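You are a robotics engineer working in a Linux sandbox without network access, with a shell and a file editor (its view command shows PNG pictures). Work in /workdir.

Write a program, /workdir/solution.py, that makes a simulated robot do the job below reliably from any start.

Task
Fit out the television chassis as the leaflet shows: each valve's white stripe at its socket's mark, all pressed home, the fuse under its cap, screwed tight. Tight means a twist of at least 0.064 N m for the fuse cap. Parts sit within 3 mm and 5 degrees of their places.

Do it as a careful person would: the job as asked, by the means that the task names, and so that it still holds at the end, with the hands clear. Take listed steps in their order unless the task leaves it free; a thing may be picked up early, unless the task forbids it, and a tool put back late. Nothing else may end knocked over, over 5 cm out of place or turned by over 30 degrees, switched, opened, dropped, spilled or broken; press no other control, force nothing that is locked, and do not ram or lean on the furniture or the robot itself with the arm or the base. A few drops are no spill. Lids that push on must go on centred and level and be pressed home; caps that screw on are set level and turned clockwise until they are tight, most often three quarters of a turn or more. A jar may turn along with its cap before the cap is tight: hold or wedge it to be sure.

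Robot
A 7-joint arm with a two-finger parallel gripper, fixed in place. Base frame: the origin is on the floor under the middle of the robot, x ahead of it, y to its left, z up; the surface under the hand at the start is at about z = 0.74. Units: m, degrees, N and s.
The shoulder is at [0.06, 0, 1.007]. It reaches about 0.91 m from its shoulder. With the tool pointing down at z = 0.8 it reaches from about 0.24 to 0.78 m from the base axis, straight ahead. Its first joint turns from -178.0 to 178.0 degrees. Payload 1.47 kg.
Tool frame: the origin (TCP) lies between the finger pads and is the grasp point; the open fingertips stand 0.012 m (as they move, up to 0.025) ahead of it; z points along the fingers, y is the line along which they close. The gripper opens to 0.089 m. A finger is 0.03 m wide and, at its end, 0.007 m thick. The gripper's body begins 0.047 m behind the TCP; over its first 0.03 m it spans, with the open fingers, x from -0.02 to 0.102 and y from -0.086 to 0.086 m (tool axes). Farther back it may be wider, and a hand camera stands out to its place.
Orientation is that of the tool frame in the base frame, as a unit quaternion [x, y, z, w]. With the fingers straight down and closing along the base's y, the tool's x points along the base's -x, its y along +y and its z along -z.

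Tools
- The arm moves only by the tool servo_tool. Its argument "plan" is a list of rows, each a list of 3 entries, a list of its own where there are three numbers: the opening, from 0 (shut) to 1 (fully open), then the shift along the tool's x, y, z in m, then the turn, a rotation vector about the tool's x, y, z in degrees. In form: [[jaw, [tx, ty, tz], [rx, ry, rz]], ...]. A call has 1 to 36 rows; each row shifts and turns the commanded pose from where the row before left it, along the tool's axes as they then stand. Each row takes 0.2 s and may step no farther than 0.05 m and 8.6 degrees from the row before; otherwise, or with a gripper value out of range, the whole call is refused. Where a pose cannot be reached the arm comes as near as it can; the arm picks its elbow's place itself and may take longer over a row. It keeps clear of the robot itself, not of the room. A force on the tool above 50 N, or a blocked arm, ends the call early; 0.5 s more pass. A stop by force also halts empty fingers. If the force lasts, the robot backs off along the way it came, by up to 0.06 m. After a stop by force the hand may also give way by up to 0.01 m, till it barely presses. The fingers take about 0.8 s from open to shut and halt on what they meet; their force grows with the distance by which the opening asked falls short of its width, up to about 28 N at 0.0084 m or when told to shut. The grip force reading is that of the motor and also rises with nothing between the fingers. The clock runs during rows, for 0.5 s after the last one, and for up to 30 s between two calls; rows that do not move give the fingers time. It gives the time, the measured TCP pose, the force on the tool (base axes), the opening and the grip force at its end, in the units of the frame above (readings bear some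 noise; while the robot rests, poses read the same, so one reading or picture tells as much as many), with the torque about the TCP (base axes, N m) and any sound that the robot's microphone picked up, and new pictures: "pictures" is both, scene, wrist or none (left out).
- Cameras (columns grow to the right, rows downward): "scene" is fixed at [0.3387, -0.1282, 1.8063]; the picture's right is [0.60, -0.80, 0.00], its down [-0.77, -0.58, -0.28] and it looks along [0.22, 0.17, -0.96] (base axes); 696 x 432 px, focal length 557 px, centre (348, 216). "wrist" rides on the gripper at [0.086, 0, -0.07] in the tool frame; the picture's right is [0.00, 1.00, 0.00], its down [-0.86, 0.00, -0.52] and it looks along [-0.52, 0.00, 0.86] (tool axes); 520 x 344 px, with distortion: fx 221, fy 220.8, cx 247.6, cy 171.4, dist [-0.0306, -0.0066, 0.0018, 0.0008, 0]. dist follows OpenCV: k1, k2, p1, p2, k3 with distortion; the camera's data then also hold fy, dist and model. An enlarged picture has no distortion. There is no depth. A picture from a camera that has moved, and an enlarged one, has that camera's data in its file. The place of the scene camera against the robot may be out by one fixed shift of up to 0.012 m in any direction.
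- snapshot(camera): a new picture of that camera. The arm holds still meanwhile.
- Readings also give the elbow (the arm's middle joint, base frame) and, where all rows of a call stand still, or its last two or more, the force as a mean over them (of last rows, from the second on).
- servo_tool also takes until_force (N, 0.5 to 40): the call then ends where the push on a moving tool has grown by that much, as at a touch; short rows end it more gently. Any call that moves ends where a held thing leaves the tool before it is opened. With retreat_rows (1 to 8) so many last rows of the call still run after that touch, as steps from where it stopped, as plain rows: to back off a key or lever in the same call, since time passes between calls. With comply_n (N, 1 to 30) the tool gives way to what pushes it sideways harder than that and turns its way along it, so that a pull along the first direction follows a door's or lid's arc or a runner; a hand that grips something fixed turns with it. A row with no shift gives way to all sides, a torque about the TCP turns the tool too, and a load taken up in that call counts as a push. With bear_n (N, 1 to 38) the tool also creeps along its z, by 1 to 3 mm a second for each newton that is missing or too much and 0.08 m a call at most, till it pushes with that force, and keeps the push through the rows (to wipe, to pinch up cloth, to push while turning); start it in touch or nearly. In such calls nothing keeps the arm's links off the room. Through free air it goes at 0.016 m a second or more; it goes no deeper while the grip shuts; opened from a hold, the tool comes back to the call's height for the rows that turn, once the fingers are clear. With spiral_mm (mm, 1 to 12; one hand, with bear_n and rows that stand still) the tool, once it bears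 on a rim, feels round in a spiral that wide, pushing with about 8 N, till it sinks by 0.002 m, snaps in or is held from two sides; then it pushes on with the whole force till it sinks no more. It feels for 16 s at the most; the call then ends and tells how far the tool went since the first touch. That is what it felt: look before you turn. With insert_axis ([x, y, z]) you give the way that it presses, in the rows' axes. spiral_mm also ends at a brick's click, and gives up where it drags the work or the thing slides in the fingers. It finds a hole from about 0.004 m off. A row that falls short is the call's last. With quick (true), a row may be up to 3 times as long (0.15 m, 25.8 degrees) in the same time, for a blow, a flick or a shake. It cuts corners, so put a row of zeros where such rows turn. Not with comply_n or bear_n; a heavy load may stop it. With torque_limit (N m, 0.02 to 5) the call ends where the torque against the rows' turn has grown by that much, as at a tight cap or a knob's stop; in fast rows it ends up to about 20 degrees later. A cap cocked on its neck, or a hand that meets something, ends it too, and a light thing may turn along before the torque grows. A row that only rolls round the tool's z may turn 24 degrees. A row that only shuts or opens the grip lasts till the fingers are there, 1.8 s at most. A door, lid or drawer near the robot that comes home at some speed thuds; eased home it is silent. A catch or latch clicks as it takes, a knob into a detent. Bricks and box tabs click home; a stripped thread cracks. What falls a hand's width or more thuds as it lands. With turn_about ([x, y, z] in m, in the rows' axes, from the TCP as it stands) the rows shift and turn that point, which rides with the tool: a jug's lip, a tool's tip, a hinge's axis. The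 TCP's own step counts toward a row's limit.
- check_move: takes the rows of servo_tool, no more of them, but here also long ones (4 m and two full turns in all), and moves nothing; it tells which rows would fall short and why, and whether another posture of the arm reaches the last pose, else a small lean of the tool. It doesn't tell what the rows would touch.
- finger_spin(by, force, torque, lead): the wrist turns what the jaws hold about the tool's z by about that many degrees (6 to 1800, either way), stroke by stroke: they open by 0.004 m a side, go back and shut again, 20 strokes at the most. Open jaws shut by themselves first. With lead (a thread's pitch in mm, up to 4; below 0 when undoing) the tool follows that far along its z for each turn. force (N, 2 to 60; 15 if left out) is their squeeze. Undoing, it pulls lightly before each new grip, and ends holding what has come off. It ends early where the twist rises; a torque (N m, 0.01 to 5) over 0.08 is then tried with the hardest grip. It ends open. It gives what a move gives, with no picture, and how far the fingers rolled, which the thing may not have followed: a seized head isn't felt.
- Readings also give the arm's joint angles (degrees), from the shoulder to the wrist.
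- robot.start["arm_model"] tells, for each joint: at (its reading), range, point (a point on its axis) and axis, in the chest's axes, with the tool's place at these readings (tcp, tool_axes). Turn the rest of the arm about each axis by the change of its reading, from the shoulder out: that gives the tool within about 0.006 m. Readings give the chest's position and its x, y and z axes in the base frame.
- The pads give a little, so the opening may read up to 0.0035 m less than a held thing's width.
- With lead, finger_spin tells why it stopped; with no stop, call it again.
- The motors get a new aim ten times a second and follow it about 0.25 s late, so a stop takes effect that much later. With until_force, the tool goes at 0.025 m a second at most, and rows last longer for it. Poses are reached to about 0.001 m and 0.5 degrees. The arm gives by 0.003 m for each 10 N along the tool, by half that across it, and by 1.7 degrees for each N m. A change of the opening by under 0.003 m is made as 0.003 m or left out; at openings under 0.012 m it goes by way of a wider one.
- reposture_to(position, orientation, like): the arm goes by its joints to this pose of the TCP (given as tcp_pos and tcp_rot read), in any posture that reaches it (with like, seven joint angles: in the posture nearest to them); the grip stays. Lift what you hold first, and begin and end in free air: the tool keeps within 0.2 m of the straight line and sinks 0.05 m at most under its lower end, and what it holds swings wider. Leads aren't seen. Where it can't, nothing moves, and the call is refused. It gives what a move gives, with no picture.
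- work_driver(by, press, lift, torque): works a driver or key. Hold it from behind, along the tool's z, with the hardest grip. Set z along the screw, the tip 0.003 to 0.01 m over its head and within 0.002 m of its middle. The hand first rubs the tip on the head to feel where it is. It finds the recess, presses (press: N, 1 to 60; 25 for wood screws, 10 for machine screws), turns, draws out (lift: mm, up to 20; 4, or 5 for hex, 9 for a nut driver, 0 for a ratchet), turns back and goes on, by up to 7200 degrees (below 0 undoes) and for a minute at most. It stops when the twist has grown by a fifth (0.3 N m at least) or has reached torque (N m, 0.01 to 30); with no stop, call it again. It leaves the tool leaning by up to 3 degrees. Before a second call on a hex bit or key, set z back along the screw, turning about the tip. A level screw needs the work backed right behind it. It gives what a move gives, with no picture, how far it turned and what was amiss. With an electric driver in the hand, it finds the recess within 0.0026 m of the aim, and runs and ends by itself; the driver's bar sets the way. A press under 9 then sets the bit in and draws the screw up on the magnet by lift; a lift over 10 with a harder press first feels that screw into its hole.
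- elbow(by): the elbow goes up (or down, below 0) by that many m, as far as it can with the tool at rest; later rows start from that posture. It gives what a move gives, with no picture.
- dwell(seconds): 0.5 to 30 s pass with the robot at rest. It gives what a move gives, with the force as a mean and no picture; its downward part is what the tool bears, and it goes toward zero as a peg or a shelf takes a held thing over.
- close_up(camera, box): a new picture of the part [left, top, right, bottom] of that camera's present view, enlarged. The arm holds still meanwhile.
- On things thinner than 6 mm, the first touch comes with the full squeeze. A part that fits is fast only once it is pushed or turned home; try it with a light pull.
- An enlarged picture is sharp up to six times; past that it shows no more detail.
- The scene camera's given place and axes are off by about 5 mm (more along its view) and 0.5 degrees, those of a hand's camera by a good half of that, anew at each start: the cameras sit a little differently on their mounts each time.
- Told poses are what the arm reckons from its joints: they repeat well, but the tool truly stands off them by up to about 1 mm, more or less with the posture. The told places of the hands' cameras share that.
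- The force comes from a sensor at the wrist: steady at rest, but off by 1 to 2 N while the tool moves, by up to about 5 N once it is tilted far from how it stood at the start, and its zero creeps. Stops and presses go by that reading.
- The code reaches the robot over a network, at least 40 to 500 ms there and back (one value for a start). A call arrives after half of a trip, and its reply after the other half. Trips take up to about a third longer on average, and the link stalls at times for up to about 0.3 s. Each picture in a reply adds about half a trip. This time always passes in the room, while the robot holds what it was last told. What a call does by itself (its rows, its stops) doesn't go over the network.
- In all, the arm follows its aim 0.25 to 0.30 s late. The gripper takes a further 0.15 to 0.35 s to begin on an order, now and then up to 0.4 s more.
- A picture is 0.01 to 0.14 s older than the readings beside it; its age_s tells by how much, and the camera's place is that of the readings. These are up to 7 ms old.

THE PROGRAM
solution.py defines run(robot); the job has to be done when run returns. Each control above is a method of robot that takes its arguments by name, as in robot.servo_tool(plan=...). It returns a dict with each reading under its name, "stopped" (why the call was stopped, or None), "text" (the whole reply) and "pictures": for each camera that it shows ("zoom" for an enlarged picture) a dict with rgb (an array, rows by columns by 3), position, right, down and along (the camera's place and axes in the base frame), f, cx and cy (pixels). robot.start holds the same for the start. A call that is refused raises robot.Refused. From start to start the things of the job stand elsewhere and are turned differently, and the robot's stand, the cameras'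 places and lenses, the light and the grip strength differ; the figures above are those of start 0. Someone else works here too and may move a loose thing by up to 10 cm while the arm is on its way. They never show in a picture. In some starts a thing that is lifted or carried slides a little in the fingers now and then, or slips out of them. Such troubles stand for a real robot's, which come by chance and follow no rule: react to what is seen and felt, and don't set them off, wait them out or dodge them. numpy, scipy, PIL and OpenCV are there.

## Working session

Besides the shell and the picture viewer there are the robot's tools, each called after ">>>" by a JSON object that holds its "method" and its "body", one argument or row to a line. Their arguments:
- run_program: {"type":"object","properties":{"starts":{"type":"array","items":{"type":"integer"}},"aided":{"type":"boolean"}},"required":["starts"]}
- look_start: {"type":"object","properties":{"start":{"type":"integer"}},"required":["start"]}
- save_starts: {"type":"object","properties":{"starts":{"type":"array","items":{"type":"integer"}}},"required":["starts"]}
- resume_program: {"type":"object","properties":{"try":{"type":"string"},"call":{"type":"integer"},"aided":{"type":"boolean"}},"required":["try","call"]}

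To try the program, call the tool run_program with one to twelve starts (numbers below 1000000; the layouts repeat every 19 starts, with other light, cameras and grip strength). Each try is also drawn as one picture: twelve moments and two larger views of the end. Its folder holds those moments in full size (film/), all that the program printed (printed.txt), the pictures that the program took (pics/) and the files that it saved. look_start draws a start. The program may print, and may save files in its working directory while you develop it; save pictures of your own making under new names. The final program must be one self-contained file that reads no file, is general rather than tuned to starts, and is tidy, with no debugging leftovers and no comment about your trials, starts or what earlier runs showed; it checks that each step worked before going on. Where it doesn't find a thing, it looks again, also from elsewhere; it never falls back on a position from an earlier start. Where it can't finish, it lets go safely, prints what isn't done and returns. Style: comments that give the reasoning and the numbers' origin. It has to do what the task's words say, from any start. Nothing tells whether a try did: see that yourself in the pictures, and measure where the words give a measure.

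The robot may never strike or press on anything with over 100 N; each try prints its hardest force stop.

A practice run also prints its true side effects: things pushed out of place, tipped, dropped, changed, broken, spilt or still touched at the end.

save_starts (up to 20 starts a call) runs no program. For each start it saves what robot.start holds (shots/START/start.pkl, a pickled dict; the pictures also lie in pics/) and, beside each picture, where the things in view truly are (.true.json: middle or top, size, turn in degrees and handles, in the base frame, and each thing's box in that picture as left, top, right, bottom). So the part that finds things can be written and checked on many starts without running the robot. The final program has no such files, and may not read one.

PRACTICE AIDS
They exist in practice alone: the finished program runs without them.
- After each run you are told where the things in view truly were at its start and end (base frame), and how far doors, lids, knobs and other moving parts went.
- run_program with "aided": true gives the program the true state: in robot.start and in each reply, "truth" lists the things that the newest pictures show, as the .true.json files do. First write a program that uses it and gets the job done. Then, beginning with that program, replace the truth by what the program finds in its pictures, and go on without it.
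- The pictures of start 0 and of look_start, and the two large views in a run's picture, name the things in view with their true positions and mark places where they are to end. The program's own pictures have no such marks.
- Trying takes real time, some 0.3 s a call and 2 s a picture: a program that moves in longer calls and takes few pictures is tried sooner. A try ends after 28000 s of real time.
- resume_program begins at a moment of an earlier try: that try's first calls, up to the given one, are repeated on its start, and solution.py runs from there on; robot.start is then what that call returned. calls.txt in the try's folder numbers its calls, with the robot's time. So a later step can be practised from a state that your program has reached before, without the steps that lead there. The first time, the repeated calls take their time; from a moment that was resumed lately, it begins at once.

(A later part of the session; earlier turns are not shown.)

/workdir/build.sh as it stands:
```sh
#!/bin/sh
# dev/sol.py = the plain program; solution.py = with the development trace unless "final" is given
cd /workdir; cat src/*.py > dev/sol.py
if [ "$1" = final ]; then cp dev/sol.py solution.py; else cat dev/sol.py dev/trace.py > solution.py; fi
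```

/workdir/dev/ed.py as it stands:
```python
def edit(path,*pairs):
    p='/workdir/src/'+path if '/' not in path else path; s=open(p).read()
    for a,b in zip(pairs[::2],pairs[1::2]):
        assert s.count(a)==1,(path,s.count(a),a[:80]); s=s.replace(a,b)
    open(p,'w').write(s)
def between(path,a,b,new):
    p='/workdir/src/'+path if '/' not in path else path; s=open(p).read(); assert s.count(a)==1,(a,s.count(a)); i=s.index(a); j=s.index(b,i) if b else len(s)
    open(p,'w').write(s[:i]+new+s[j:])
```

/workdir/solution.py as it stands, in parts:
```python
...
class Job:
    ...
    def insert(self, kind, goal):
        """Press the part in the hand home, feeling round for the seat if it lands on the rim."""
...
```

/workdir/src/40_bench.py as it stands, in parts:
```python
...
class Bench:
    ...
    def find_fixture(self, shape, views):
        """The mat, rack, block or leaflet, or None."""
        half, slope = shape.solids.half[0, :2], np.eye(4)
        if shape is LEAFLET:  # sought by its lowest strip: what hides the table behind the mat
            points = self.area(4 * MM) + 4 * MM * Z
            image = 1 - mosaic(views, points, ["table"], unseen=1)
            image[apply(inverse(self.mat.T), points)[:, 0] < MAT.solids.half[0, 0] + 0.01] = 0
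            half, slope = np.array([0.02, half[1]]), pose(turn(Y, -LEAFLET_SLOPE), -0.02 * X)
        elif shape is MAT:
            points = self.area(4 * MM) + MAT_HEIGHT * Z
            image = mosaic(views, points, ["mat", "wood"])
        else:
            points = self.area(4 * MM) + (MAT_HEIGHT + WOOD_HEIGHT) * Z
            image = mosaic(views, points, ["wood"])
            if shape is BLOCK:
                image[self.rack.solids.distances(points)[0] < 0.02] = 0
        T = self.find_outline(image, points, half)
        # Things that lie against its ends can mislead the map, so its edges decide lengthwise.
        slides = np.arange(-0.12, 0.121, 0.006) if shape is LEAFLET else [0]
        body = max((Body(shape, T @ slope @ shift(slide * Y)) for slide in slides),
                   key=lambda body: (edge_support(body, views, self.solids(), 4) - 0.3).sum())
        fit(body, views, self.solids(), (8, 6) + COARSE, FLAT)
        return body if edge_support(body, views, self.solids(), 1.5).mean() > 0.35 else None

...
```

View /workdir/dev/m.png

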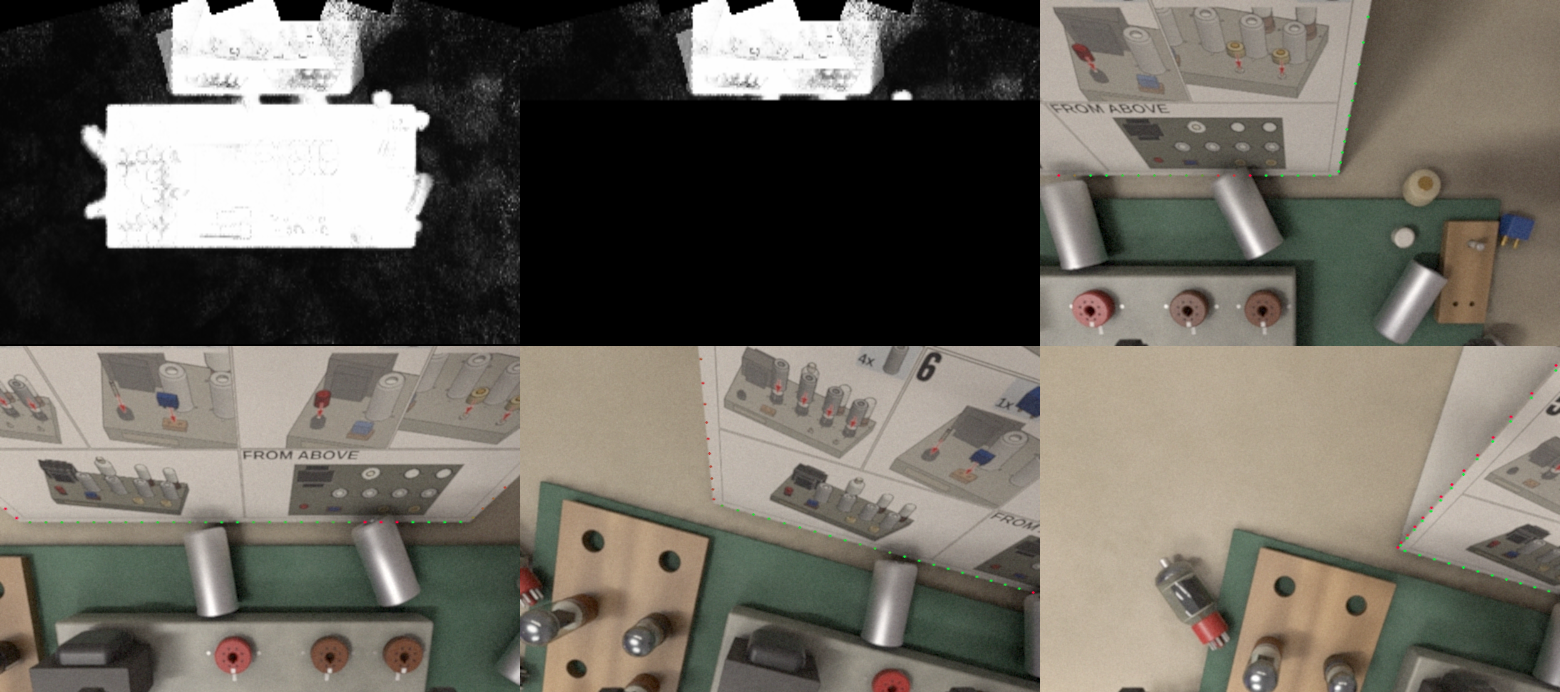

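```bash
cd /workdir && python3 - <<'EOF'
import sys; sys.path.insert(0,'dev')
from ed import *
edit('40_bench.py','np.arange(-0.12, 0.121, 0.006)','np.arange(-0.21, 0.21, 0.006)')
EOF
./build.sh; cat >> solution.py <<'EOF'
Job.fill = lambda *a: False
EOF
```

```text
(no output)
```

>>> {"method": "run_program", "body": {
  "starts": [23,10,11,13,15,35,36,18,21,22,27,33]
}}

```text
start 23: the program ran to its end; ended at 445 s after 271 calls; force stops 0; side effects: none; picture: runs/018_start23/film.png
truly, at the start (base frame, m): short valve middle [0.496, 0.31, 0.783], turned -90.0 degrees; short valve middle [0.529, 0.459, 0.758], turned 51.0 degrees; short valve middle [0.624, 0.31, 0.783], turned -30.0 degrees; short valve middle [0.496, 0.38, 0.783], turned -90.0 degrees; tall valve middle [0.56, 0.31, 0.794], turned -140.0 degrees; tall valve middle [0.624, 0.38, 0.794], turned -90.0 degrees; fat valve middle [0.65, 0.46, 0.761], turned 61.0 degrees; screening can middle [0.555, -0.284, 0.767], turned -85.0 degrees; screening can middle [0.631, -0.203, 0.767], turned 156.0 degrees; screening can middle [0.715, -0.051, 0.767], turned 14.0 degrees; screening can middle [0.705, 0.105, 0.767], turned 101.0 degrees; valve top cap middle [0.692, -0.197, 0.756], turned -90.0 degrees; round knob middle [0.738, -0.211, 0.754], turned 1.0 degrees; round knob middle [0.478, -0.161, 0.757], turned 29.0 degrees; voltage selector middle [0.696, -0.304, 0.751], turned 77.0 degrees; fuse cap middle [0.494, -0.281, 0.759], turned -137.0 degrees
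truly, at the end (base frame, m): short valve middle [0.496, 0.31, 0.783], turned -90.0 degrees; short valve middle [0.529, 0.459, 0.758], turned 51.0 degrees; short valve middle [0.624, 0.31, 0.783], turned -30.0 degrees; short valve middle [0.496, 0.38, 0.783], turned -90.0 degrees; tall valve middle [0.56, 0.31, 0.794], turned -140.0 degrees; tall valve middle [0.624, 0.38, 0.794], turned -90.0 degrees; fat valve middle [0.65, 0.46, 0.761], turned 61.0 degrees; screening can middle [0.555, -0.284, 0.767], turned -85.0 degrees; screening can middle [0.631, -0.203, 0.767], turned 156.0 degrees; screening can middle [0.715, -0.051, 0.767], turned 14.0 degrees; screening can middle [0.705, 0.105, 0.767], turned 101.0 degrees; valve top cap middle [0.692, -0.197, 0.756], turned -90.0 degrees; round knob middle [0.738, -0.211, 0.754], turned 1.0 degrees; round knob middle [0.478, -0.161, 0.757], turned 29.0 degrees; voltage selector middle [0.696, -0.304, 0.751], turned 77.0 degrees; fuse cap middle [0.494, -0.281, 0.759], turned -137.0 degrees
not done: tall valve
not done: fat valve
not done: top cap
not done: short valve
not done: screening can
not done: voltage selector
not done: fuse
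not done: fuse cap
not done: knob
troubles: 
real 370 s, clock 444, calls 271, pics 81, undone 17

start 10: the program ran to its end; ended at 419 s after 274 calls; force stops 0; side effects: none; picture: runs/018_start10/film.png
truly, at the start (base frame, m): short valve middle [0.466, 0.167, 0.762], turned 105.0 degrees; short valve middle [0.564, 0.382, 0.754], turned 83.0 degrees; short valve middle [0.624, 0.21, 0.783], turned -30.0 degrees; short valve middle [0.491, 0.438, 0.754], turned 66.0 degrees; tall valve middle [0.56, 0.21, 0.794], turned -140.0 degrees; tall valve middle [0.648, 0.329, 0.763], turned -96.0 degrees; fat valve middle [0.743, 0.334, 0.761], turned -18.0 degrees; screening can middle [0.562, -0.237, 0.784], turned -90.0 degrees; screening can middle [0.554, -0.387, 0.767], turned -88.0 degrees; screening can middle [0.705, -0.095, 0.767], turned 155.0 degrees; screening can middle [0.697, -0.237, 0.784], turned -90.0 degrees; valve top cap middle [0.718, -0.326, 0.756], turned -139.0 degrees; round knob middle [0.656, -0.286, 0.757], turned -96.0 degrees; round knob middle [0.547, -0.288, 0.757], turned -174.0 degrees; voltage selector middle [0.588, -0.29, 0.755], turned -110.0 degrees; fuse cap middle [0.492, -0.358, 0.759], turned 90.0 degrees
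truly, at the end (base frame, m): short valve middle [0.466, 0.167, 0.762], turned 105.0 degrees; short valve middle [0.564, 0.382, 0.754], turned 83.0 degrees; short valve middle [0.624, 0.21, 0.783], turned -30.0 degrees; short valve middle [0.491, 0.438, 0.754], turned 66.0 degrees; tall valve middle [0.56, 0.21, 0.794], turned -140.0 degrees; tall valve middle [0.648, 0.329, 0.763], turned -96.0 degrees; fat valve middle [0.743, 0.33, 0.761], turned -78.0 degrees; screening can middle [0.562, -0.237, 0.784], turned -90.0 degrees; screening can middle [0.554, -0.387, 0.767], turned -88.0 degrees; screening can middle [0.705, -0.095, 0.767], turned 155.0 degrees; screening can middle [0.69, -0.198, 0.784], turned -90.0 degrees; valve top cap middle [0.718, -0.326, 0.756], turned -139.0 degrees; round knob middle [0.656, -0.286, 0.757], turned -96.0 degrees; round knob middle [0.547, -0.288, 0.757], turned -174.0 degrees; voltage selector middle [0.588, -0.29, 0.755], turned -110.0 degrees; fuse cap middle [0.492, -0.358, 0.759], turned 90.0 degrees
not done: tall valve
not done: fat valve
not done: top cap
not done: short valve
not done: screening can
not done: voltage selector
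not done: fuse
not done: fuse cap
not done: knob
troubles: 
real 368 s, clock 418, calls 274, pics 81, undone 17

start 11: the program did not end by itself; ended at 243 s after 172 calls; force stops 0; side effects: none; picture: runs/018_start11/film.png
truly, at the start (base frame, m): short valve middle [0.496, 0.31, 0.783], turned -90.0 degrees; short valve middle [0.56, 0.38, 0.783], turned -90.0 degrees; short valve middle [0.624, 0.31, 0.783], turned -30.0 degrees; short valve middle [0.503, 0.434, 0.762], turned -86.0 degrees; tall valve middle [0.56, 0.31, 0.794], turned -140.0 degrees; tall valve middle [0.66, 0.524, 0.755], turned -111.0 degrees; fat valve middle [0.71, 0.466, 0.762], turned 32.0 degrees; screening can middle [0.494, -0.165, 0.767], turned -9.0 degrees; screening can middle [0.562, -0.267, 0.767], turned 87.0 degrees; screening can middle [0.712, -0.081, 0.767], turned -139.0 degrees; screening can middle [0.709, 0.049, 0.767], turned 173.0 degrees; valve top cap middle [0.679, -0.16, 0.756], turned 37.0 degrees; round knob middle [0.733, -0.216, 0.756], turned -171.0 degrees; round knob middle [0.669, -0.309, 0.749], turned 81.0 degrees; voltage selector middle [0.663, -0.199, 0.755], turned 5.0 degrees; fuse cap middle [0.467, -0.218, 0.759], turned 54.0 degrees
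truly, at the end (base frame, m): short valve middle [0.496, 0.31, 0.783], turned -90.0 degrees; short valve middle [0.56, 0.38, 0.783], turned -90.0 degrees; short valve middle [0.624, 0.31, 0.783], turned -30.0 degrees; short valve middle [0.503, 0.434, 0.762], turned -86.0 degrees; tall valve middle [0.56, 0.31, 0.794], turned -140.0 degrees; tall valve middle [0.66, 0.524, 0.755], turned -111.0 degrees; fat valve middle [0.71, 0.466, 0.762], turned 32.0 degrees; screening can middle [0.494, -0.165, 0.767], turned -9.0 degrees; screening can middle [0.562, -0.267, 0.767], turned 87.0 degrees; screening can middle [0.712, -0.081, 0.767], turned -139.0 degrees; screening can middle [0.709, 0.049, 0.767], turned 173.0 degrees; valve top cap middle [0.679, -0.16, 0.756], turned 37.0 degrees; round knob middle [0.733, -0.216, 0.756], turned -171.0 degrees; round knob middle [0.669, -0.309, 0.749], turned 81.0 degrees; voltage selector middle [0.663, -0.199, 0.755], turned 5.0 degrees; fuse cap middle [0.467, -0.218, 0.759], turned 54.0 degrees

start 13: the program did not end by itself; ended at 95 s after 83 calls; force stops 0; side effects: none; picture: runs/018_start13/film.png
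truly, at the start (base frame, m): short valve middle [0.402, 0.324, 0.754], turned 27.0 degrees; short valve middle [0.515, 0.469, 0.754], turned 2.0 degrees; short valve middle [0.624, 0.31, 0.783], turned -30.0 degrees; short valve middle [0.47, 0.424, 0.762], turned -99.0 degrees; tall valve middle [0.56, 0.31, 0.794], turned -140.0 degrees; tall valve middle [0.612, 0.529, 0.755], turned -93.0 degrees; fat valve middle [0.688, 0.464, 0.76], turned 123.0 degrees; screening can middle [0.562, -0.137, 0.784], turned -90.0 degrees; screening can middle [0.335, -0.117, 0.76], turned -12.0 degrees; screening can middle [0.703, -0.077, 0.767], turned 177.0 degrees; screening can middle [0.697, -0.137, 0.784], turned -90.0 degrees; valve top cap middle [0.692, -0.197, 0.756], turned -90.0 degrees; round knob middle [0.54, -0.274, 0.757], turned 37.0 degrees; round knob middle [0.617, -0.189, 0.757], turned -26.0 degrees; voltage selector middle [0.69, -0.31, 0.749], turned 139.0 degrees; fuse cap middle [0.492, -0.277, 0.759], turned 92.0 degrees
truly, at the end (base frame, m): short valve middle [0.402, 0.324, 0.754], turned 27.0 degrees; short valve middle [0.515, 0.469, 0.754], turned 2.0 degrees; short valve middle [0.624, 0.31, 0.783], turned -30.0 degrees; short valve middle [0.47, 0.424, 0.762], turned -99.0 degrees; tall valve middle [0.56, 0.31, 0.794], turned -140.0 degrees; tall valve middle [0.612, 0.529, 0.755], turned -93.0 degrees; fat valve middle [0.688, 0.464, 0.76], turned 123.0 degrees; screening can middle [0.562, -0.137, 0.784], turned -90.0 degrees; screening can middle [0.335, -0.117, 0.76], turned -12.0 degrees; screening can middle [0.703, -0.077, 0.767], turned 177.0 degrees; screening can middle [0.697, -0.137, 0.784], turned -90.0 degrees;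 valve top cap middle [0.692, -0.197, 0.756], turned -90.0 degrees; round knob middle [0.54, -0.274, 0.757], turned 37.0 degrees; round knob middle [0.617, -0.189, 0.757], turned -26.0 degrees; voltage selector middle [0.69, -0.31, 0.749], turned 139.0 degrees; fuse cap middle [0.492, -0.277, 0.759], turned 92.0 degrees

start 15: the program did not end by itself; ended at 185 s after 124 calls; force stops 0; side effects: none; picture: runs/018_start15/film.png
truly, at the start (base frame, m): cartridge fuse middle [0.687, -0.36, 0.764], turned -90.0 degrees; short valve middle [0.496, 0.21, 0.783], turned -90.0 degrees; short valve middle [0.605, 0.397, 0.754], turned -132.0 degrees; short valve middle [0.624, 0.21, 0.783], turned -30.0 degrees; short valve middle [0.431, 0.247, 0.754], turned 173.0 degrees; tall valve middle [0.56, 0.21, 0.794], turned -140.0 degrees; tall valve middle [0.624, 0.28, 0.794], turned -90.0 degrees; fat valve middle [0.688, 0.28, 0.799], turned -90.0 degrees; screening can middle [0.562, -0.237, 0.784], turned -90.0 degrees; screening can middle [0.614, -0.419, 0.759], turned -98.0 degrees; screening can middle [0.712, -0.171, 0.767], turned 15.0 degrees; screening can middle [0.668, -0.236, 0.767], turned 111.0 degrees; valve top cap middle [0.722, -0.325, 0.756], turned 116.0 degrees; round knob middle [0.451, -0.226, 0.755], turned 86.0 degrees; round knob middle [0.636, -0.306, 0.757], turned -96.0 degrees; voltage selector middle [0.543, -0.358, 0.755], turned -53.0 degrees
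truly, at the end (base frame, m): short valve middle [0.496, 0.21, 0.783], turned -90.0 degrees; short valve middle [0.605, 0.397, 0.754], turned -132.0 degrees; short valve middle [0.624, 0.21, 0.783], turned -30.0 degrees; short valve middle [0.431, 0.247, 0.754], turned 173.0 degrees; tall valve middle [0.56, 0.21, 0.794], turned -140.0 degrees; tall valve middle [0.624, 0.28, 0.794], turned -90.0 degrees; fat valve middle [0.688, 0.28, 0.799], turned -90.0 degrees; screening can middle [0.562, -0.237, 0.784], turned -90.0 degrees; screening can middle [0.614, -0.419, 0.759], turned -98.0 degrees; screening can middle [0.712, -0.171, 0.767], turned 15.0 degrees; screening can middle [0.668, -0.236, 0.767], turned 111.0 degrees; valve top cap middle [0.722, -0.325, 0.756], turned 116.0 degrees; round knob middle [0.451, -0.226, 0.755], turned 86.0 degrees; round knob middle [0.636, -0.306, 0.757], turned -96.0 degrees; voltage selector middle [0.543, -0.358, 0.755], turned -53.0 degrees; fuse cap middle [0.492, -0.358, 0.759], turned 90.0 degrees

start 35: the program ran to its end; ended at 393 s after 259 calls; force stops 0; side effects: none; picture: runs/018_start35/film.png
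truly, at the start (base frame, m): cartridge fuse middle [0.687, -0.31, 0.764], turned -90.0 degrees; short valve middle [0.358, 0.247, 0.754], turned 7.0 degrees; short valve middle [0.56, 0.33, 0.783], turned -90.0 degrees; short valve middle [0.624, 0.26, 0.783], turned -30.0 degrees; short valve middle [0.541, 0.387, 0.762], turned -66.0 degrees; tall valve middle [0.56, 0.26, 0.794], turned -140.0 degrees; tall valve middle [0.628, 0.408, 0.76], turned 151.0 degrees; fat valve middle [0.688, 0.33, 0.799], turned -90.0 degrees; screening can middle [0.519, -0.182, 0.767], turned 163.0 degrees; screening can middle [0.448, -0.332, 0.765], turned -180.0 degrees; screening can middle [0.632, -0.187, 0.784], turned -90.0 degrees; screening can middle [0.7, -0.055, 0.767], turned 112.0 degrees; valve top cap middle [0.708, -0.243, 0.756], turned -163.0 degrees; round knob middle [0.45, -0.197, 0.755], turned -147.0 degrees; round knob middle [0.62, -0.261, 0.757], turned -69.0 degrees; voltage selector middle [0.59, -0.327, 0.755], turned -144.0 degrees
truly, at the end (base frame, m): short valve middle [0.358, 0.247, 0.754], turned 7.0 degrees; short valve middle [0.56, 0.33, 0.783], turned -90.0 degrees; short valve middle [0.624, 0.26, 0.783], turned -30.0 degrees; short valve middle [0.541, 0.387, 0.762], turned -66.0 degrees; tall valve middle [0.56, 0.26, 0.794], turned -140.0 degrees; tall valve middle [0.628, 0.408, 0.76], turned 151.0 degrees; fat valve middle [0.688, 0.33, 0.799], turned -90.0 degrees; screening can middle [0.519, -0.182, 0.767], turned 163.0 degrees; screening can middle [0.448, -0.332, 0.765], turned -180.0 degrees; screening can middle [0.632, -0.187, 0.784], turned -90.0 degrees; screening can middle [0.7, -0.055, 0.767], turned 112.0 degrees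; valve top cap middle [0.708, -0.243, 0.756], turned -163.0 degrees; round knob middle [0.45, -0.197, 0.755], turned -147.0 degrees; round knob middle [0.62, -0.261, 0.757], turned -69.0 degrees; voltage selector middle [0.59, -0.327, 0.755], turned -144.0 degrees; fuse cap middle [0.521, -0.332, 0.759], turned 113.0 degrees
not done: tall valve
not done: fat valve
not done: top cap
not done: short valve
not done: screening can
not done: voltage selector
not done: fuse
not done: fuse cap
not done: knob
troubles: 
real 361 s, clock 392, calls 259, pics 81, undone 17

start 36: the program ran to its end; ended at 383 s after 277 calls; force stops 0; side effects: none; picture: runs/018_start36/film.png
truly, at the start (base frame, m): short valve middle [0.496, 0.31, 0.783], turned -90.0 degrees; short valve middle [0.56, 0.38, 0.783], turned -90.0 degrees; short valve middle [0.624, 0.31, 0.783], turned -30.0 degrees; short valve middle [0.554, 0.556, 0.754], turned 76.0 degrees; tall valve middle [0.56, 0.31, 0.794], turned -140.0 degrees; tall valve middle [0.624, 0.38, 0.794], turned -90.0 degrees; fat valve middle [0.688, 0.38, 0.799], turned -90.0 degrees; screening can middle [0.567, -0.292, 0.767], turned -90.0 degrees; screening can middle [0.608, -0.195, 0.767], turned 128.0 degrees; screening can middle [0.632, -0.137, 0.784], turned -90.0 degrees; screening can middle [0.697, -0.137, 0.784], turned -90.0 degrees; valve top cap middle [0.662, -0.192, 0.756], turned -30.0 degrees; round knob middle [0.484, -0.148, 0.757], turned 177.0 degrees; round knob middle [0.509, -0.226, 0.757], turned -170.0 degrees; voltage selector middle [0.628, -0.304, 0.751], turned 98.0 degrees; fuse cap middle [0.43, -0.286, 0.751], turned -95.0 degrees
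truly, at the end (base frame, m): short valve middle [0.496, 0.31, 0.783], turned -90.0 degrees; short valve middle [0.56, 0.38, 0.783], turned -90.0 degrees; short valve middle [0.624, 0.31, 0.783], turned -30.0 degrees; short valve middle [0.554, 0.556, 0.754], turned 76.0 degrees; tall valve middle [0.56, 0.31, 0.794], turned -140.0 degrees; tall valve middle [0.624, 0.38, 0.794], turned -90.0 degrees; fat valve middle [0.688, 0.38, 0.799], turned -90.0 degrees; screening can middle [0.567, -0.292, 0.767], turned -90.0 degrees; screening can middle [0.55, -0.192, 0.767], turned 97.0 degrees; screening can middle [0.632, -0.137, 0.784], turned -90.0 degrees; screening can middle [0.697, -0.137, 0.784], turned -90.0 degrees; valve top cap middle [0.662, -0.192, 0.756], turned -30.0 degrees; round knob middle [0.484, -0.148, 0.757], turned 177.0 degrees; round knob middle [0.509, -0.226, 0.757], turned -169.0 degrees; voltage selector middle [0.628, -0.304, 0.751], turned 98.0 degrees; fuse cap middle [0.43, -0.286, 0.751], turned -95.0 degrees
not done: tall valve
not done: fat valve
not done: top cap
not done: short valve
not done: screening can
not done: voltage selector
not done: fuse
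not done: fuse cap
not done: knob
troubles: 
real 361 s, clock 383, calls 277, pics 81, undone 17

start 18: the program ran to its end; ended at 413 s after 285 calls; force stops 0; side effects: none; picture: runs/018_start18/film.png
truly, at the start (base frame, m): cartridge fuse middle [0.737, -0.26, 0.764], turned -90.0 degrees; short valve middle [0.546, 0.31, 0.783], turned -90.0 degrees; short valve middle [0.61, 0.38, 0.783], turned -90.0 degrees; short valve middle [0.674, 0.31, 0.783], turned -30.0 degrees; short valve middle [0.565, 0.52, 0.754], turned -103.0 degrees; tall valve middle [0.61, 0.31, 0.794], turned -140.0 degrees; tall valve middle [0.624, 0.494, 0.755], turned -63.0 degrees; fat valve middle [0.71, 0.434, 0.767], turned -73.0 degrees; screening can middle [0.612, -0.137, 0.784], turned -90.0 degrees; screening can middle [0.614, -0.279, 0.767], turned -105.0 degrees; screening can middle [0.682, -0.137, 0.784], turned -90.0 degrees; screening can middle [0.757, -0.011, 0.767], turned -56.0 degrees; valve top cap middle [0.74, -0.219, 0.756], turned 132.0 degrees; round knob middle [0.536, -0.305, 0.749], turned -46.0 degrees; round knob middle [0.554, -0.145, 0.757], turned 160.0 degrees; voltage selector middle [0.611, -0.222, 0.755], turned -98.0 degrees
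truly, at the end (base frame, m): short valve middle [0.546, 0.31, 0.783], turned -90.0 degrees; short valve middle [0.61, 0.38, 0.783], turned -90.0 degrees; short valve middle [0.674, 0.31, 0.783], turned -30.0 degrees; short valve middle [0.565, 0.52, 0.754], turned -103.0 degrees; tall valve middle [0.61, 0.31, 0.794], turned -140.0 degrees; tall valve middle [0.624, 0.494, 0.755], turned -63.0 degrees; fat valve middle [0.71, 0.434, 0.767], turned -73.0 degrees; screening can middle [0.612, -0.137, 0.784], turned -90.0 degrees; screening can middle [0.614, -0.279, 0.767], turned -105.0 degrees; screening can middle [0.682, -0.137, 0.784], turned -90.0 degrees; screening can middle [0.757, -0.011, 0.767], turned -56.0 degrees; valve top cap middle [0.74, -0.219, 0.756], turned 132.0 degrees; round knob middle [0.536, -0.305, 0.749], turned -46.0 degrees; round knob middle [0.554, -0.145, 0.757], turned 160.0 degrees; voltage selector middle [0.611, -0.222, 0.755], turned -98.0 degrees; fuse cap middle [0.542, -0.258, 0.759], turned 90.0 degrees
not done: tall valve
not done: fat valve
not done: top cap
not done: short valve
not done: screening can
not done: voltage selector
not done: fuse
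not done: fuse cap
not done: knob
troubles: 
real 363 s, clock 413, calls 285, pics 84, undone 17

start 21: the program did not end by itself; ended at 272 s after 180 calls; force stops 0; side effects: none; picture: runs/018_start21/film.png
truly, at the start (base frame, m): short valve middle [0.496, 0.21, 0.783], turned -90.0 degrees; short valve middle [0.574, 0.332, 0.762], turned 83.0 degrees; short valve middle [0.624, 0.21, 0.783], turned -30.0 degrees; short valve middle [0.473, 0.407, 0.754], turned -52.0 degrees; tall valve middle [0.56, 0.21, 0.794], turned -140.0 degrees; tall valve middle [0.626, 0.328, 0.792], turned 87.0 degrees; fat valve middle [0.757, 0.229, 0.758], turned -9.0 degrees; screening can middle [0.482, -0.231, 0.767], turned 162.0 degrees; screening can middle [0.604, -0.317, 0.767], turned 69.0 degrees; screening can middle [0.632, -0.237, 0.784], turned -90.0 degrees; screening can middle [0.705, -0.17, 0.767], turned 140.0 degrees; valve top cap middle [0.709, -0.307, 0.756], turned 2.0 degrees; round knob middle [0.683, -0.405, 0.753], turned 4.0 degrees; round knob middle [0.462, -0.35, 0.757], turned -81.0 degrees; voltage selector middle [0.566, -0.383, 0.755], turned 165.0 degrees; fuse cap middle [0.51, -0.354, 0.759], turned 55.0 degrees
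truly, at the end (base frame, m): short valve middle [0.496, 0.21, 0.783], turned -90.0 degrees; short valve middle [0.574, 0.332, 0.762], turned 83.0 degrees; short valve middle [0.624, 0.21, 0.783], turned -30.0 degrees; short valve middle [0.473, 0.407, 0.754], turned -52.0 degrees; tall valve middle [0.56, 0.21, 0.794], turned -140.0 degrees; tall valve middle [0.626, 0.328, 0.792], turned 87.0 degrees; fat valve middle [0.757, 0.229, 0.758], turned -9.0 degrees; screening can middle [0.482, -0.231, 0.767], turned 162.0 degrees; screening can middle [0.604, -0.317, 0.767], turned 69.0 degrees; screening can middle [0.632, -0.237, 0.784], turned -90.0 degrees; screening can middle [0.705, -0.17, 0.767], turned 140.0 degrees; valve top cap middle [0.709, -0.307, 0.756], turned 2.0 degrees; round knob middle [0.683, -0.405, 0.753], turned 4.0 degrees; round knob middle [0.462, -0.35, 0.757], turned -81.0 degrees; voltage selector middle [0.566, -0.383, 0.755], turned 165.0 degrees; fuse cap middle [0.51, -0.354, 0.759], turned 55.0 degrees

start 22: the program did not end by itself; ended at 239 s after 130 calls; force stops 0; side effects: none; picture: runs/018_start22/film.png
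truly, at the start (base frame, m): short valve middle [0.496, 0.31, 0.783], turned -90.0 degrees; short valve middle [0.528, 0.435, 0.762], turned 74.0 degrees; short valve middle [0.624, 0.31, 0.783], turned -30.0 degrees; short valve middle [0.475, 0.464, 0.758], turned 80.0 degrees; tall valve middle [0.56, 0.31, 0.794], turned -140.0 degrees; tall valve middle [0.626, 0.459, 0.759], turned 11.0 degrees; fat valve middle [0.748, 0.405, 0.758], turned -2.0 degrees; screening can middle [0.545, -0.203, 0.767], turned -178.0 degrees; screening can middle [0.579, -0.306, 0.764], turned -90.0 degrees; screening can middle [0.707, 0.022, 0.767], turned -39.0 degrees; screening can middle [0.676, -0.134, 0.767], turned -105.0 degrees; valve top cap middle [0.763, -0.194, 0.748], turned -23.0 degrees; round knob middle [0.614, -0.214, 0.757], turned -113.0 degrees; round knob middle [0.666, -0.304, 0.749], turned 144.0 degrees; voltage selector middle [0.726, -0.278, 0.755], turned -84.0 degrees; fuse cap middle [0.522, -0.279, 0.759], turned -139.0 degrees
truly, at the end (base frame, m): cartridge fuse middle [0.687, -0.26, 0.764], turned -90.0 degrees; short valve middle [0.496, 0.31, 0.783], turned -90.0 degrees; short valve middle [0.528, 0.435, 0.762], turned 74.0 degrees; short valve middle [0.624, 0.31, 0.783], turned -30.0 degrees; short valve middle [0.475, 0.464, 0.758], turned 80.0 degrees; tall valve middle [0.56, 0.31, 0.794], turned -140.0 degrees; tall valve middle [0.626, 0.459, 0.759], turned 11.0 degrees; fat valve middle [0.748, 0.405, 0.758], turned -2.0 degrees; screening can middle [0.545, -0.203, 0.767], turned -178.0 degrees; screening can middle [0.579, -0.306, 0.764], turned -90.0 degrees; screening can middle [0.707, 0.022, 0.767], turned -39.0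 degrees; screening can middle [0.676, -0.134, 0.767], turned -105.0 degrees; valve top cap middle [0.763, -0.194, 0.748], turned -23.0 degrees; round knob middle [0.614, -0.214, 0.757], turned -113.0 degrees; round knob middle [0.666, -0.304, 0.749], turned 144.0 degrees; voltage selector middle [0.726, -0.278, 0.755], turned -84.0 degrees

start 27: the program did not end by itself; ended at 79 s after 72 calls; force stops 0; side effects: none; picture: runs/018_start27/film.png
truly, at the start (base frame, m): short valve middle [0.411, 0.151, 0.754], turned 106.0 degrees; short valve middle [0.549, 0.364, 0.754], turned 84.0 degrees; short valve middle [0.624, 0.21, 0.783], turned -30.0 degrees; short valve middle [0.502, 0.359, 0.758], turned 28.0 degrees; tall valve middle [0.56, 0.21, 0.794], turned -140.0 degrees; tall valve middle [0.649, 0.35, 0.76], turned 169.0 degrees; fat valve middle [0.718, 0.372, 0.758], turned 109.0 degrees; screening can middle [0.562, -0.237, 0.784], turned -90.0 degrees; screening can middle [0.629, -0.309, 0.767], turned 53.0 degrees; screening can middle [0.632, -0.237, 0.784], turned -90.0 degrees; screening can middle [0.697, -0.237, 0.784], turned -90.0 degrees; valve top cap middle [0.692, -0.297, 0.756], turned -90.0 degrees; round knob middle [0.492, -0.237, 0.757], turned -90.0 degrees; round knob middle [0.594, -0.4, 0.754], turned 25.0 degrees; voltage selector middle [0.687, -0.409, 0.747], turned 164.0 degrees; fuse cap middle [0.476, -0.356, 0.759], turned -26.0 degrees
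truly, at the end (base frame, m): cartridge fuse middle [0.687, -0.36, 0.764], turned -90.0 degrees; short valve middle [0.411, 0.151, 0.754], turned 106.0 degrees; short valve middle [0.549, 0.364, 0.754], turned 84.0 degrees; short valve middle [0.624, 0.21, 0.783], turned -30.0 degrees; short valve middle [0.502, 0.359, 0.758], turned 28.0 degrees; tall valve middle [0.56, 0.21, 0.794], turned -140.0 degrees; tall valve middle [0.649, 0.35, 0.76], turned 169.0 degrees; fat valve middle [0.718, 0.372, 0.758], turned 109.0 degrees; screening can middle [0.562, -0.237, 0.784], turned -90.0 degrees; screening can middle [0.629, -0.309, 0.767], turned 53.0 degrees; screening can middle [0.632, -0.237, 0.784], turned -90.0 degrees; screening can middle [0.697, -0.237, 0.784], turned -90.0 degrees; valve top cap middle [0.692, -0.297, 0.756], turned -90.0 degrees; round knob middle [0.492, -0.237, 0.757], turned -90.0 degrees; round knob middle [0.594, -0.4, 0.754], turned 25.0 degrees; voltage selector middle [0.687, -0.409, 0.747], turned 164.0 degrees

start 33: the program ran to its end; ended at 341 s after 257 calls; force stops 0; side effects: none; picture: runs/018_start33/film.png
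truly, at the start (base frame, m): short valve middle [0.546, 0.26, 0.783], turned -90.0 degrees; short valve middle [0.598, 0.41, 0.754], turned -91.0 degrees; short valve middle [0.674, 0.26, 0.783], turned -30.0 degrees; short valve middle [0.56, 0.382, 0.762], turned 85.0 degrees; tall valve middle [0.61, 0.26, 0.794], turned -140.0 degrees; tall valve middle [0.674, 0.33, 0.794], turned -90.0 degrees; fat valve middle [0.852, 0.377, 0.759], turned -166.0 degrees; screening can middle [0.612, -0.187, 0.784], turned -90.0 degrees; screening can middle [0.588, -0.315, 0.767], turned 33.0 degrees; screening can middle [0.682, -0.187, 0.784], turned -90.0 degrees; screening can middle [0.751, -0.112, 0.767], turned -135.0 degrees; valve top cap middle [0.744, -0.223, 0.756], turned 2.0 degrees; round knob middle [0.542, -0.187, 0.757], turned -90.0 degrees; round knob middle [0.717, -0.359, 0.749], turned -58.0 degrees; voltage selector middle [0.621, -0.247, 0.755], turned -154.0 degrees; fuse cap middle [0.512, -0.282, 0.759], turned 34.0 degrees
truly, at the end (base frame, m): short valve middle [0.546, 0.26, 0.783], turned -90.0 degrees; short valve middle [0.598, 0.41, 0.754], turned -91.0 degrees; short valve middle [0.674, 0.26, 0.783], turned -30.0 degrees; short valve middle [0.56, 0.382, 0.762], turned 85.0 degrees; tall valve middle [0.61, 0.26, 0.794], turned -140.0 degrees; tall valve middle [0.674, 0.33, 0.794], turned -90.0 degrees; fat valve middle [0.852, 0.377, 0.759], turned -166.0 degrees; screening can middle [0.612, -0.187, 0.784], turned -90.0 degrees; screening can middle [0.588, -0.315, 0.767], turned 33.0 degrees; screening can middle [0.682, -0.187, 0.784], turned -90.0 degrees; screening can middle [0.751, -0.112, 0.767], turned -135.0 degrees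; valve top cap middle [0.744, -0.223, 0.756], turned 2.0 degrees; round knob middle [0.542, -0.187, 0.757], turned -90.0 degrees; round knob middle [0.717, -0.359, 0.749], turned -58.0 degrees; voltage selector middle [0.621, -0.247, 0.755], turned -154.0 degrees; fuse cap middle [0.512, -0.282, 0.759], turned 34.0 degrees
not done: tall valve
not done: fat valve
not done: top cap
not done: short valve
not done: screening can
not done: voltage selector
not done: fuse
not done: fuse cap
not done: knob
troubles: 
real 371 s, clock 341, calls 257, pics 78, undone 17
```

```bash
cd /workdir; ls runs | tail -30; wc -l src/*.py; free -m; dmesg 2>/dev/null | tail -20; for s in 11 13 15 21 22 27 23 10; do echo == $s; tail -3 runs/018_start$s/log.txt | cut -c1-200; tail -3 runs/018_start$s/printed.txt | cut -c1-200; done
```

```text
009_start1
010_start1
011_start1
012_start0
012_start17
013_start1
014_start1
014_start16
015_start12
015_start7
016_start1
016_start12
016_start4
016_start5
016_start6
016_start7
017_start1
017_start20
018_start10
018_start11
018_start13
018_start15
018_start18
018_start21
018_start22
018_start23
018_start27
018_start33
018_start35
018_start36
   193 src/10_head.py
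   303 src/20_model.py
   320 src/30_vision.py
   340 src/40_bench.py
   195 src/50_space.py
   339 src/60_plan.py
   137 src/70_arm.py
   155 src/75_scout.py
   291 src/80_job.py
  2273 total
               total        used        free      shared  buff/cache   available
Mem:            3984         341        3598          13         264        3643
Swap:              0           0           0
== 11
 282  209  147   47  recognise s6 3 screening can(493.1,-166.2,765.4|t87 a163 r0.73) => screening can(493.5,-166.1,766.5|t91 a-17 r0.77) T-
 287  223  157   50  recognise s7 3 top cap(678.4,-161.4,754.8|t0 a-115 r0.69) => top cap(678.8,-161.4,755.2|t0 a2 r0.73) T-
 293  234  166   53  recognise s8 3 screening can(711.8,-82.2,765.8|t91 a-95 r0.78) => screening can(711.6,-82.1,766.1|t91 a-94 r0.78) T-
== 13
  15   31   24    8 calibrate 7 sup 0.84 [566.7  78.4 785.3] 0.11 [0.6 2.5 6. ] [ 0.4  0.9 -0.3]
== 15
 212  148   97   32  recognise s1 3 screening can(616.7,-419.1,761.2|t96 a173 r0.55) => screening can(614.1,-419.8,759.3|t91 a172 r0.76) T-
 218  163  108   35  recognise s2 3 fuse(687.2,-360.0,764.0|t180 a-177 r0.47) => fuse(687.2,-360.4,763.4|t0 a-1 r0.59) T-
 224  176  118   38  recognise s3 3 fuse cap(492.2,-358.3,759.1|t2 a-7 r0.68) => fuse cap(492.1,-358.1,759.0|t0 a15 r0.55) T-
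== 21
 279  232  158   50  recognise s7 3 top cap(708.0,-307.3,755.9|t5 a-170 r0.64) => top cap(708.1,-307.3,755.8|t0 a-164 r0.75) T-
 285  247  168   53  recognise s8 3 screening can(631.1,-237.5,784.1|t0 a-2 r0.64) => screening can(631.5,-237.3,784.5|t0 a9 r0.73) T-
 317  266  177   56  recognise s9 3 screening can(477.1,-231.4,766.8|t91 a0 r0.61) => screening can(481.2,-231.2,767.2|t91 a0 r0.83) T-
== 22
 226  195  106   35  recognise s2 3 knob(665.9,-305.0,750.5|t1 a-80 r0.74) => knob(666.4,-304.8,750.8|t0 a-75 r0.69) T-
 233  212  116   38  recognise s3 3 fuse cap(521.9,-279.4,760.6|t0 a116 r0.57) => fuse cap(521.9,-279.8,760.0|t0 a-172 r0.53) T-
 277  229  125   41  recognise s4 3 voltage selector(725.5,-278.9,756.2|t90 a-174 r0.65) => voltage selector(726.0,-278.4,756.4|t91 a-175 r0.71) T-
== 27
  14   30   24    8 calibrate 7 sup 0.84 [567.1 -20.7 785.5] 0.25 [-0.2  2.3 -2.2] [-0.3  1.  -5. ]
== 23
 365  423  258   77  recognise s16 3 short valve(528.9,458.2,760.1|t102 a103 r0.55) => short valve(528.8,460.2,759.0|t100 a102 r0.69) T-
 369  439  268   80  recognise s17 3 fuse(687.6,-258.7,764.1|t0 a0 r0.00) => fuse(687.1,-258.6,764.0|t0 a7 r0.46) T-
 369  439  268   80 collected; missing []
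not done: knob
troubles: 
real 370 s, clock 444, calls 271, pics 81, undone 17
== 10
 363  401  262   77  recognise s16 3 short valve(490.7,437.9,755.3|t93 a-22 r0.50) => short valve(491.8,438.9,756.1|t89 a-23 r0.72) T-
 367  413  271   80  recognise s17 3 tall valve(649.0,329.3,764.4|t89 a174 r0.44) => tall valve(648.9,329.7,764.4|t90 a174 r0.64) T-
 367  413  271   80 collected; missing []
not done: knob
troubles: 
real 368 s, clock 418, calls 274, pics 81, undone 17
```

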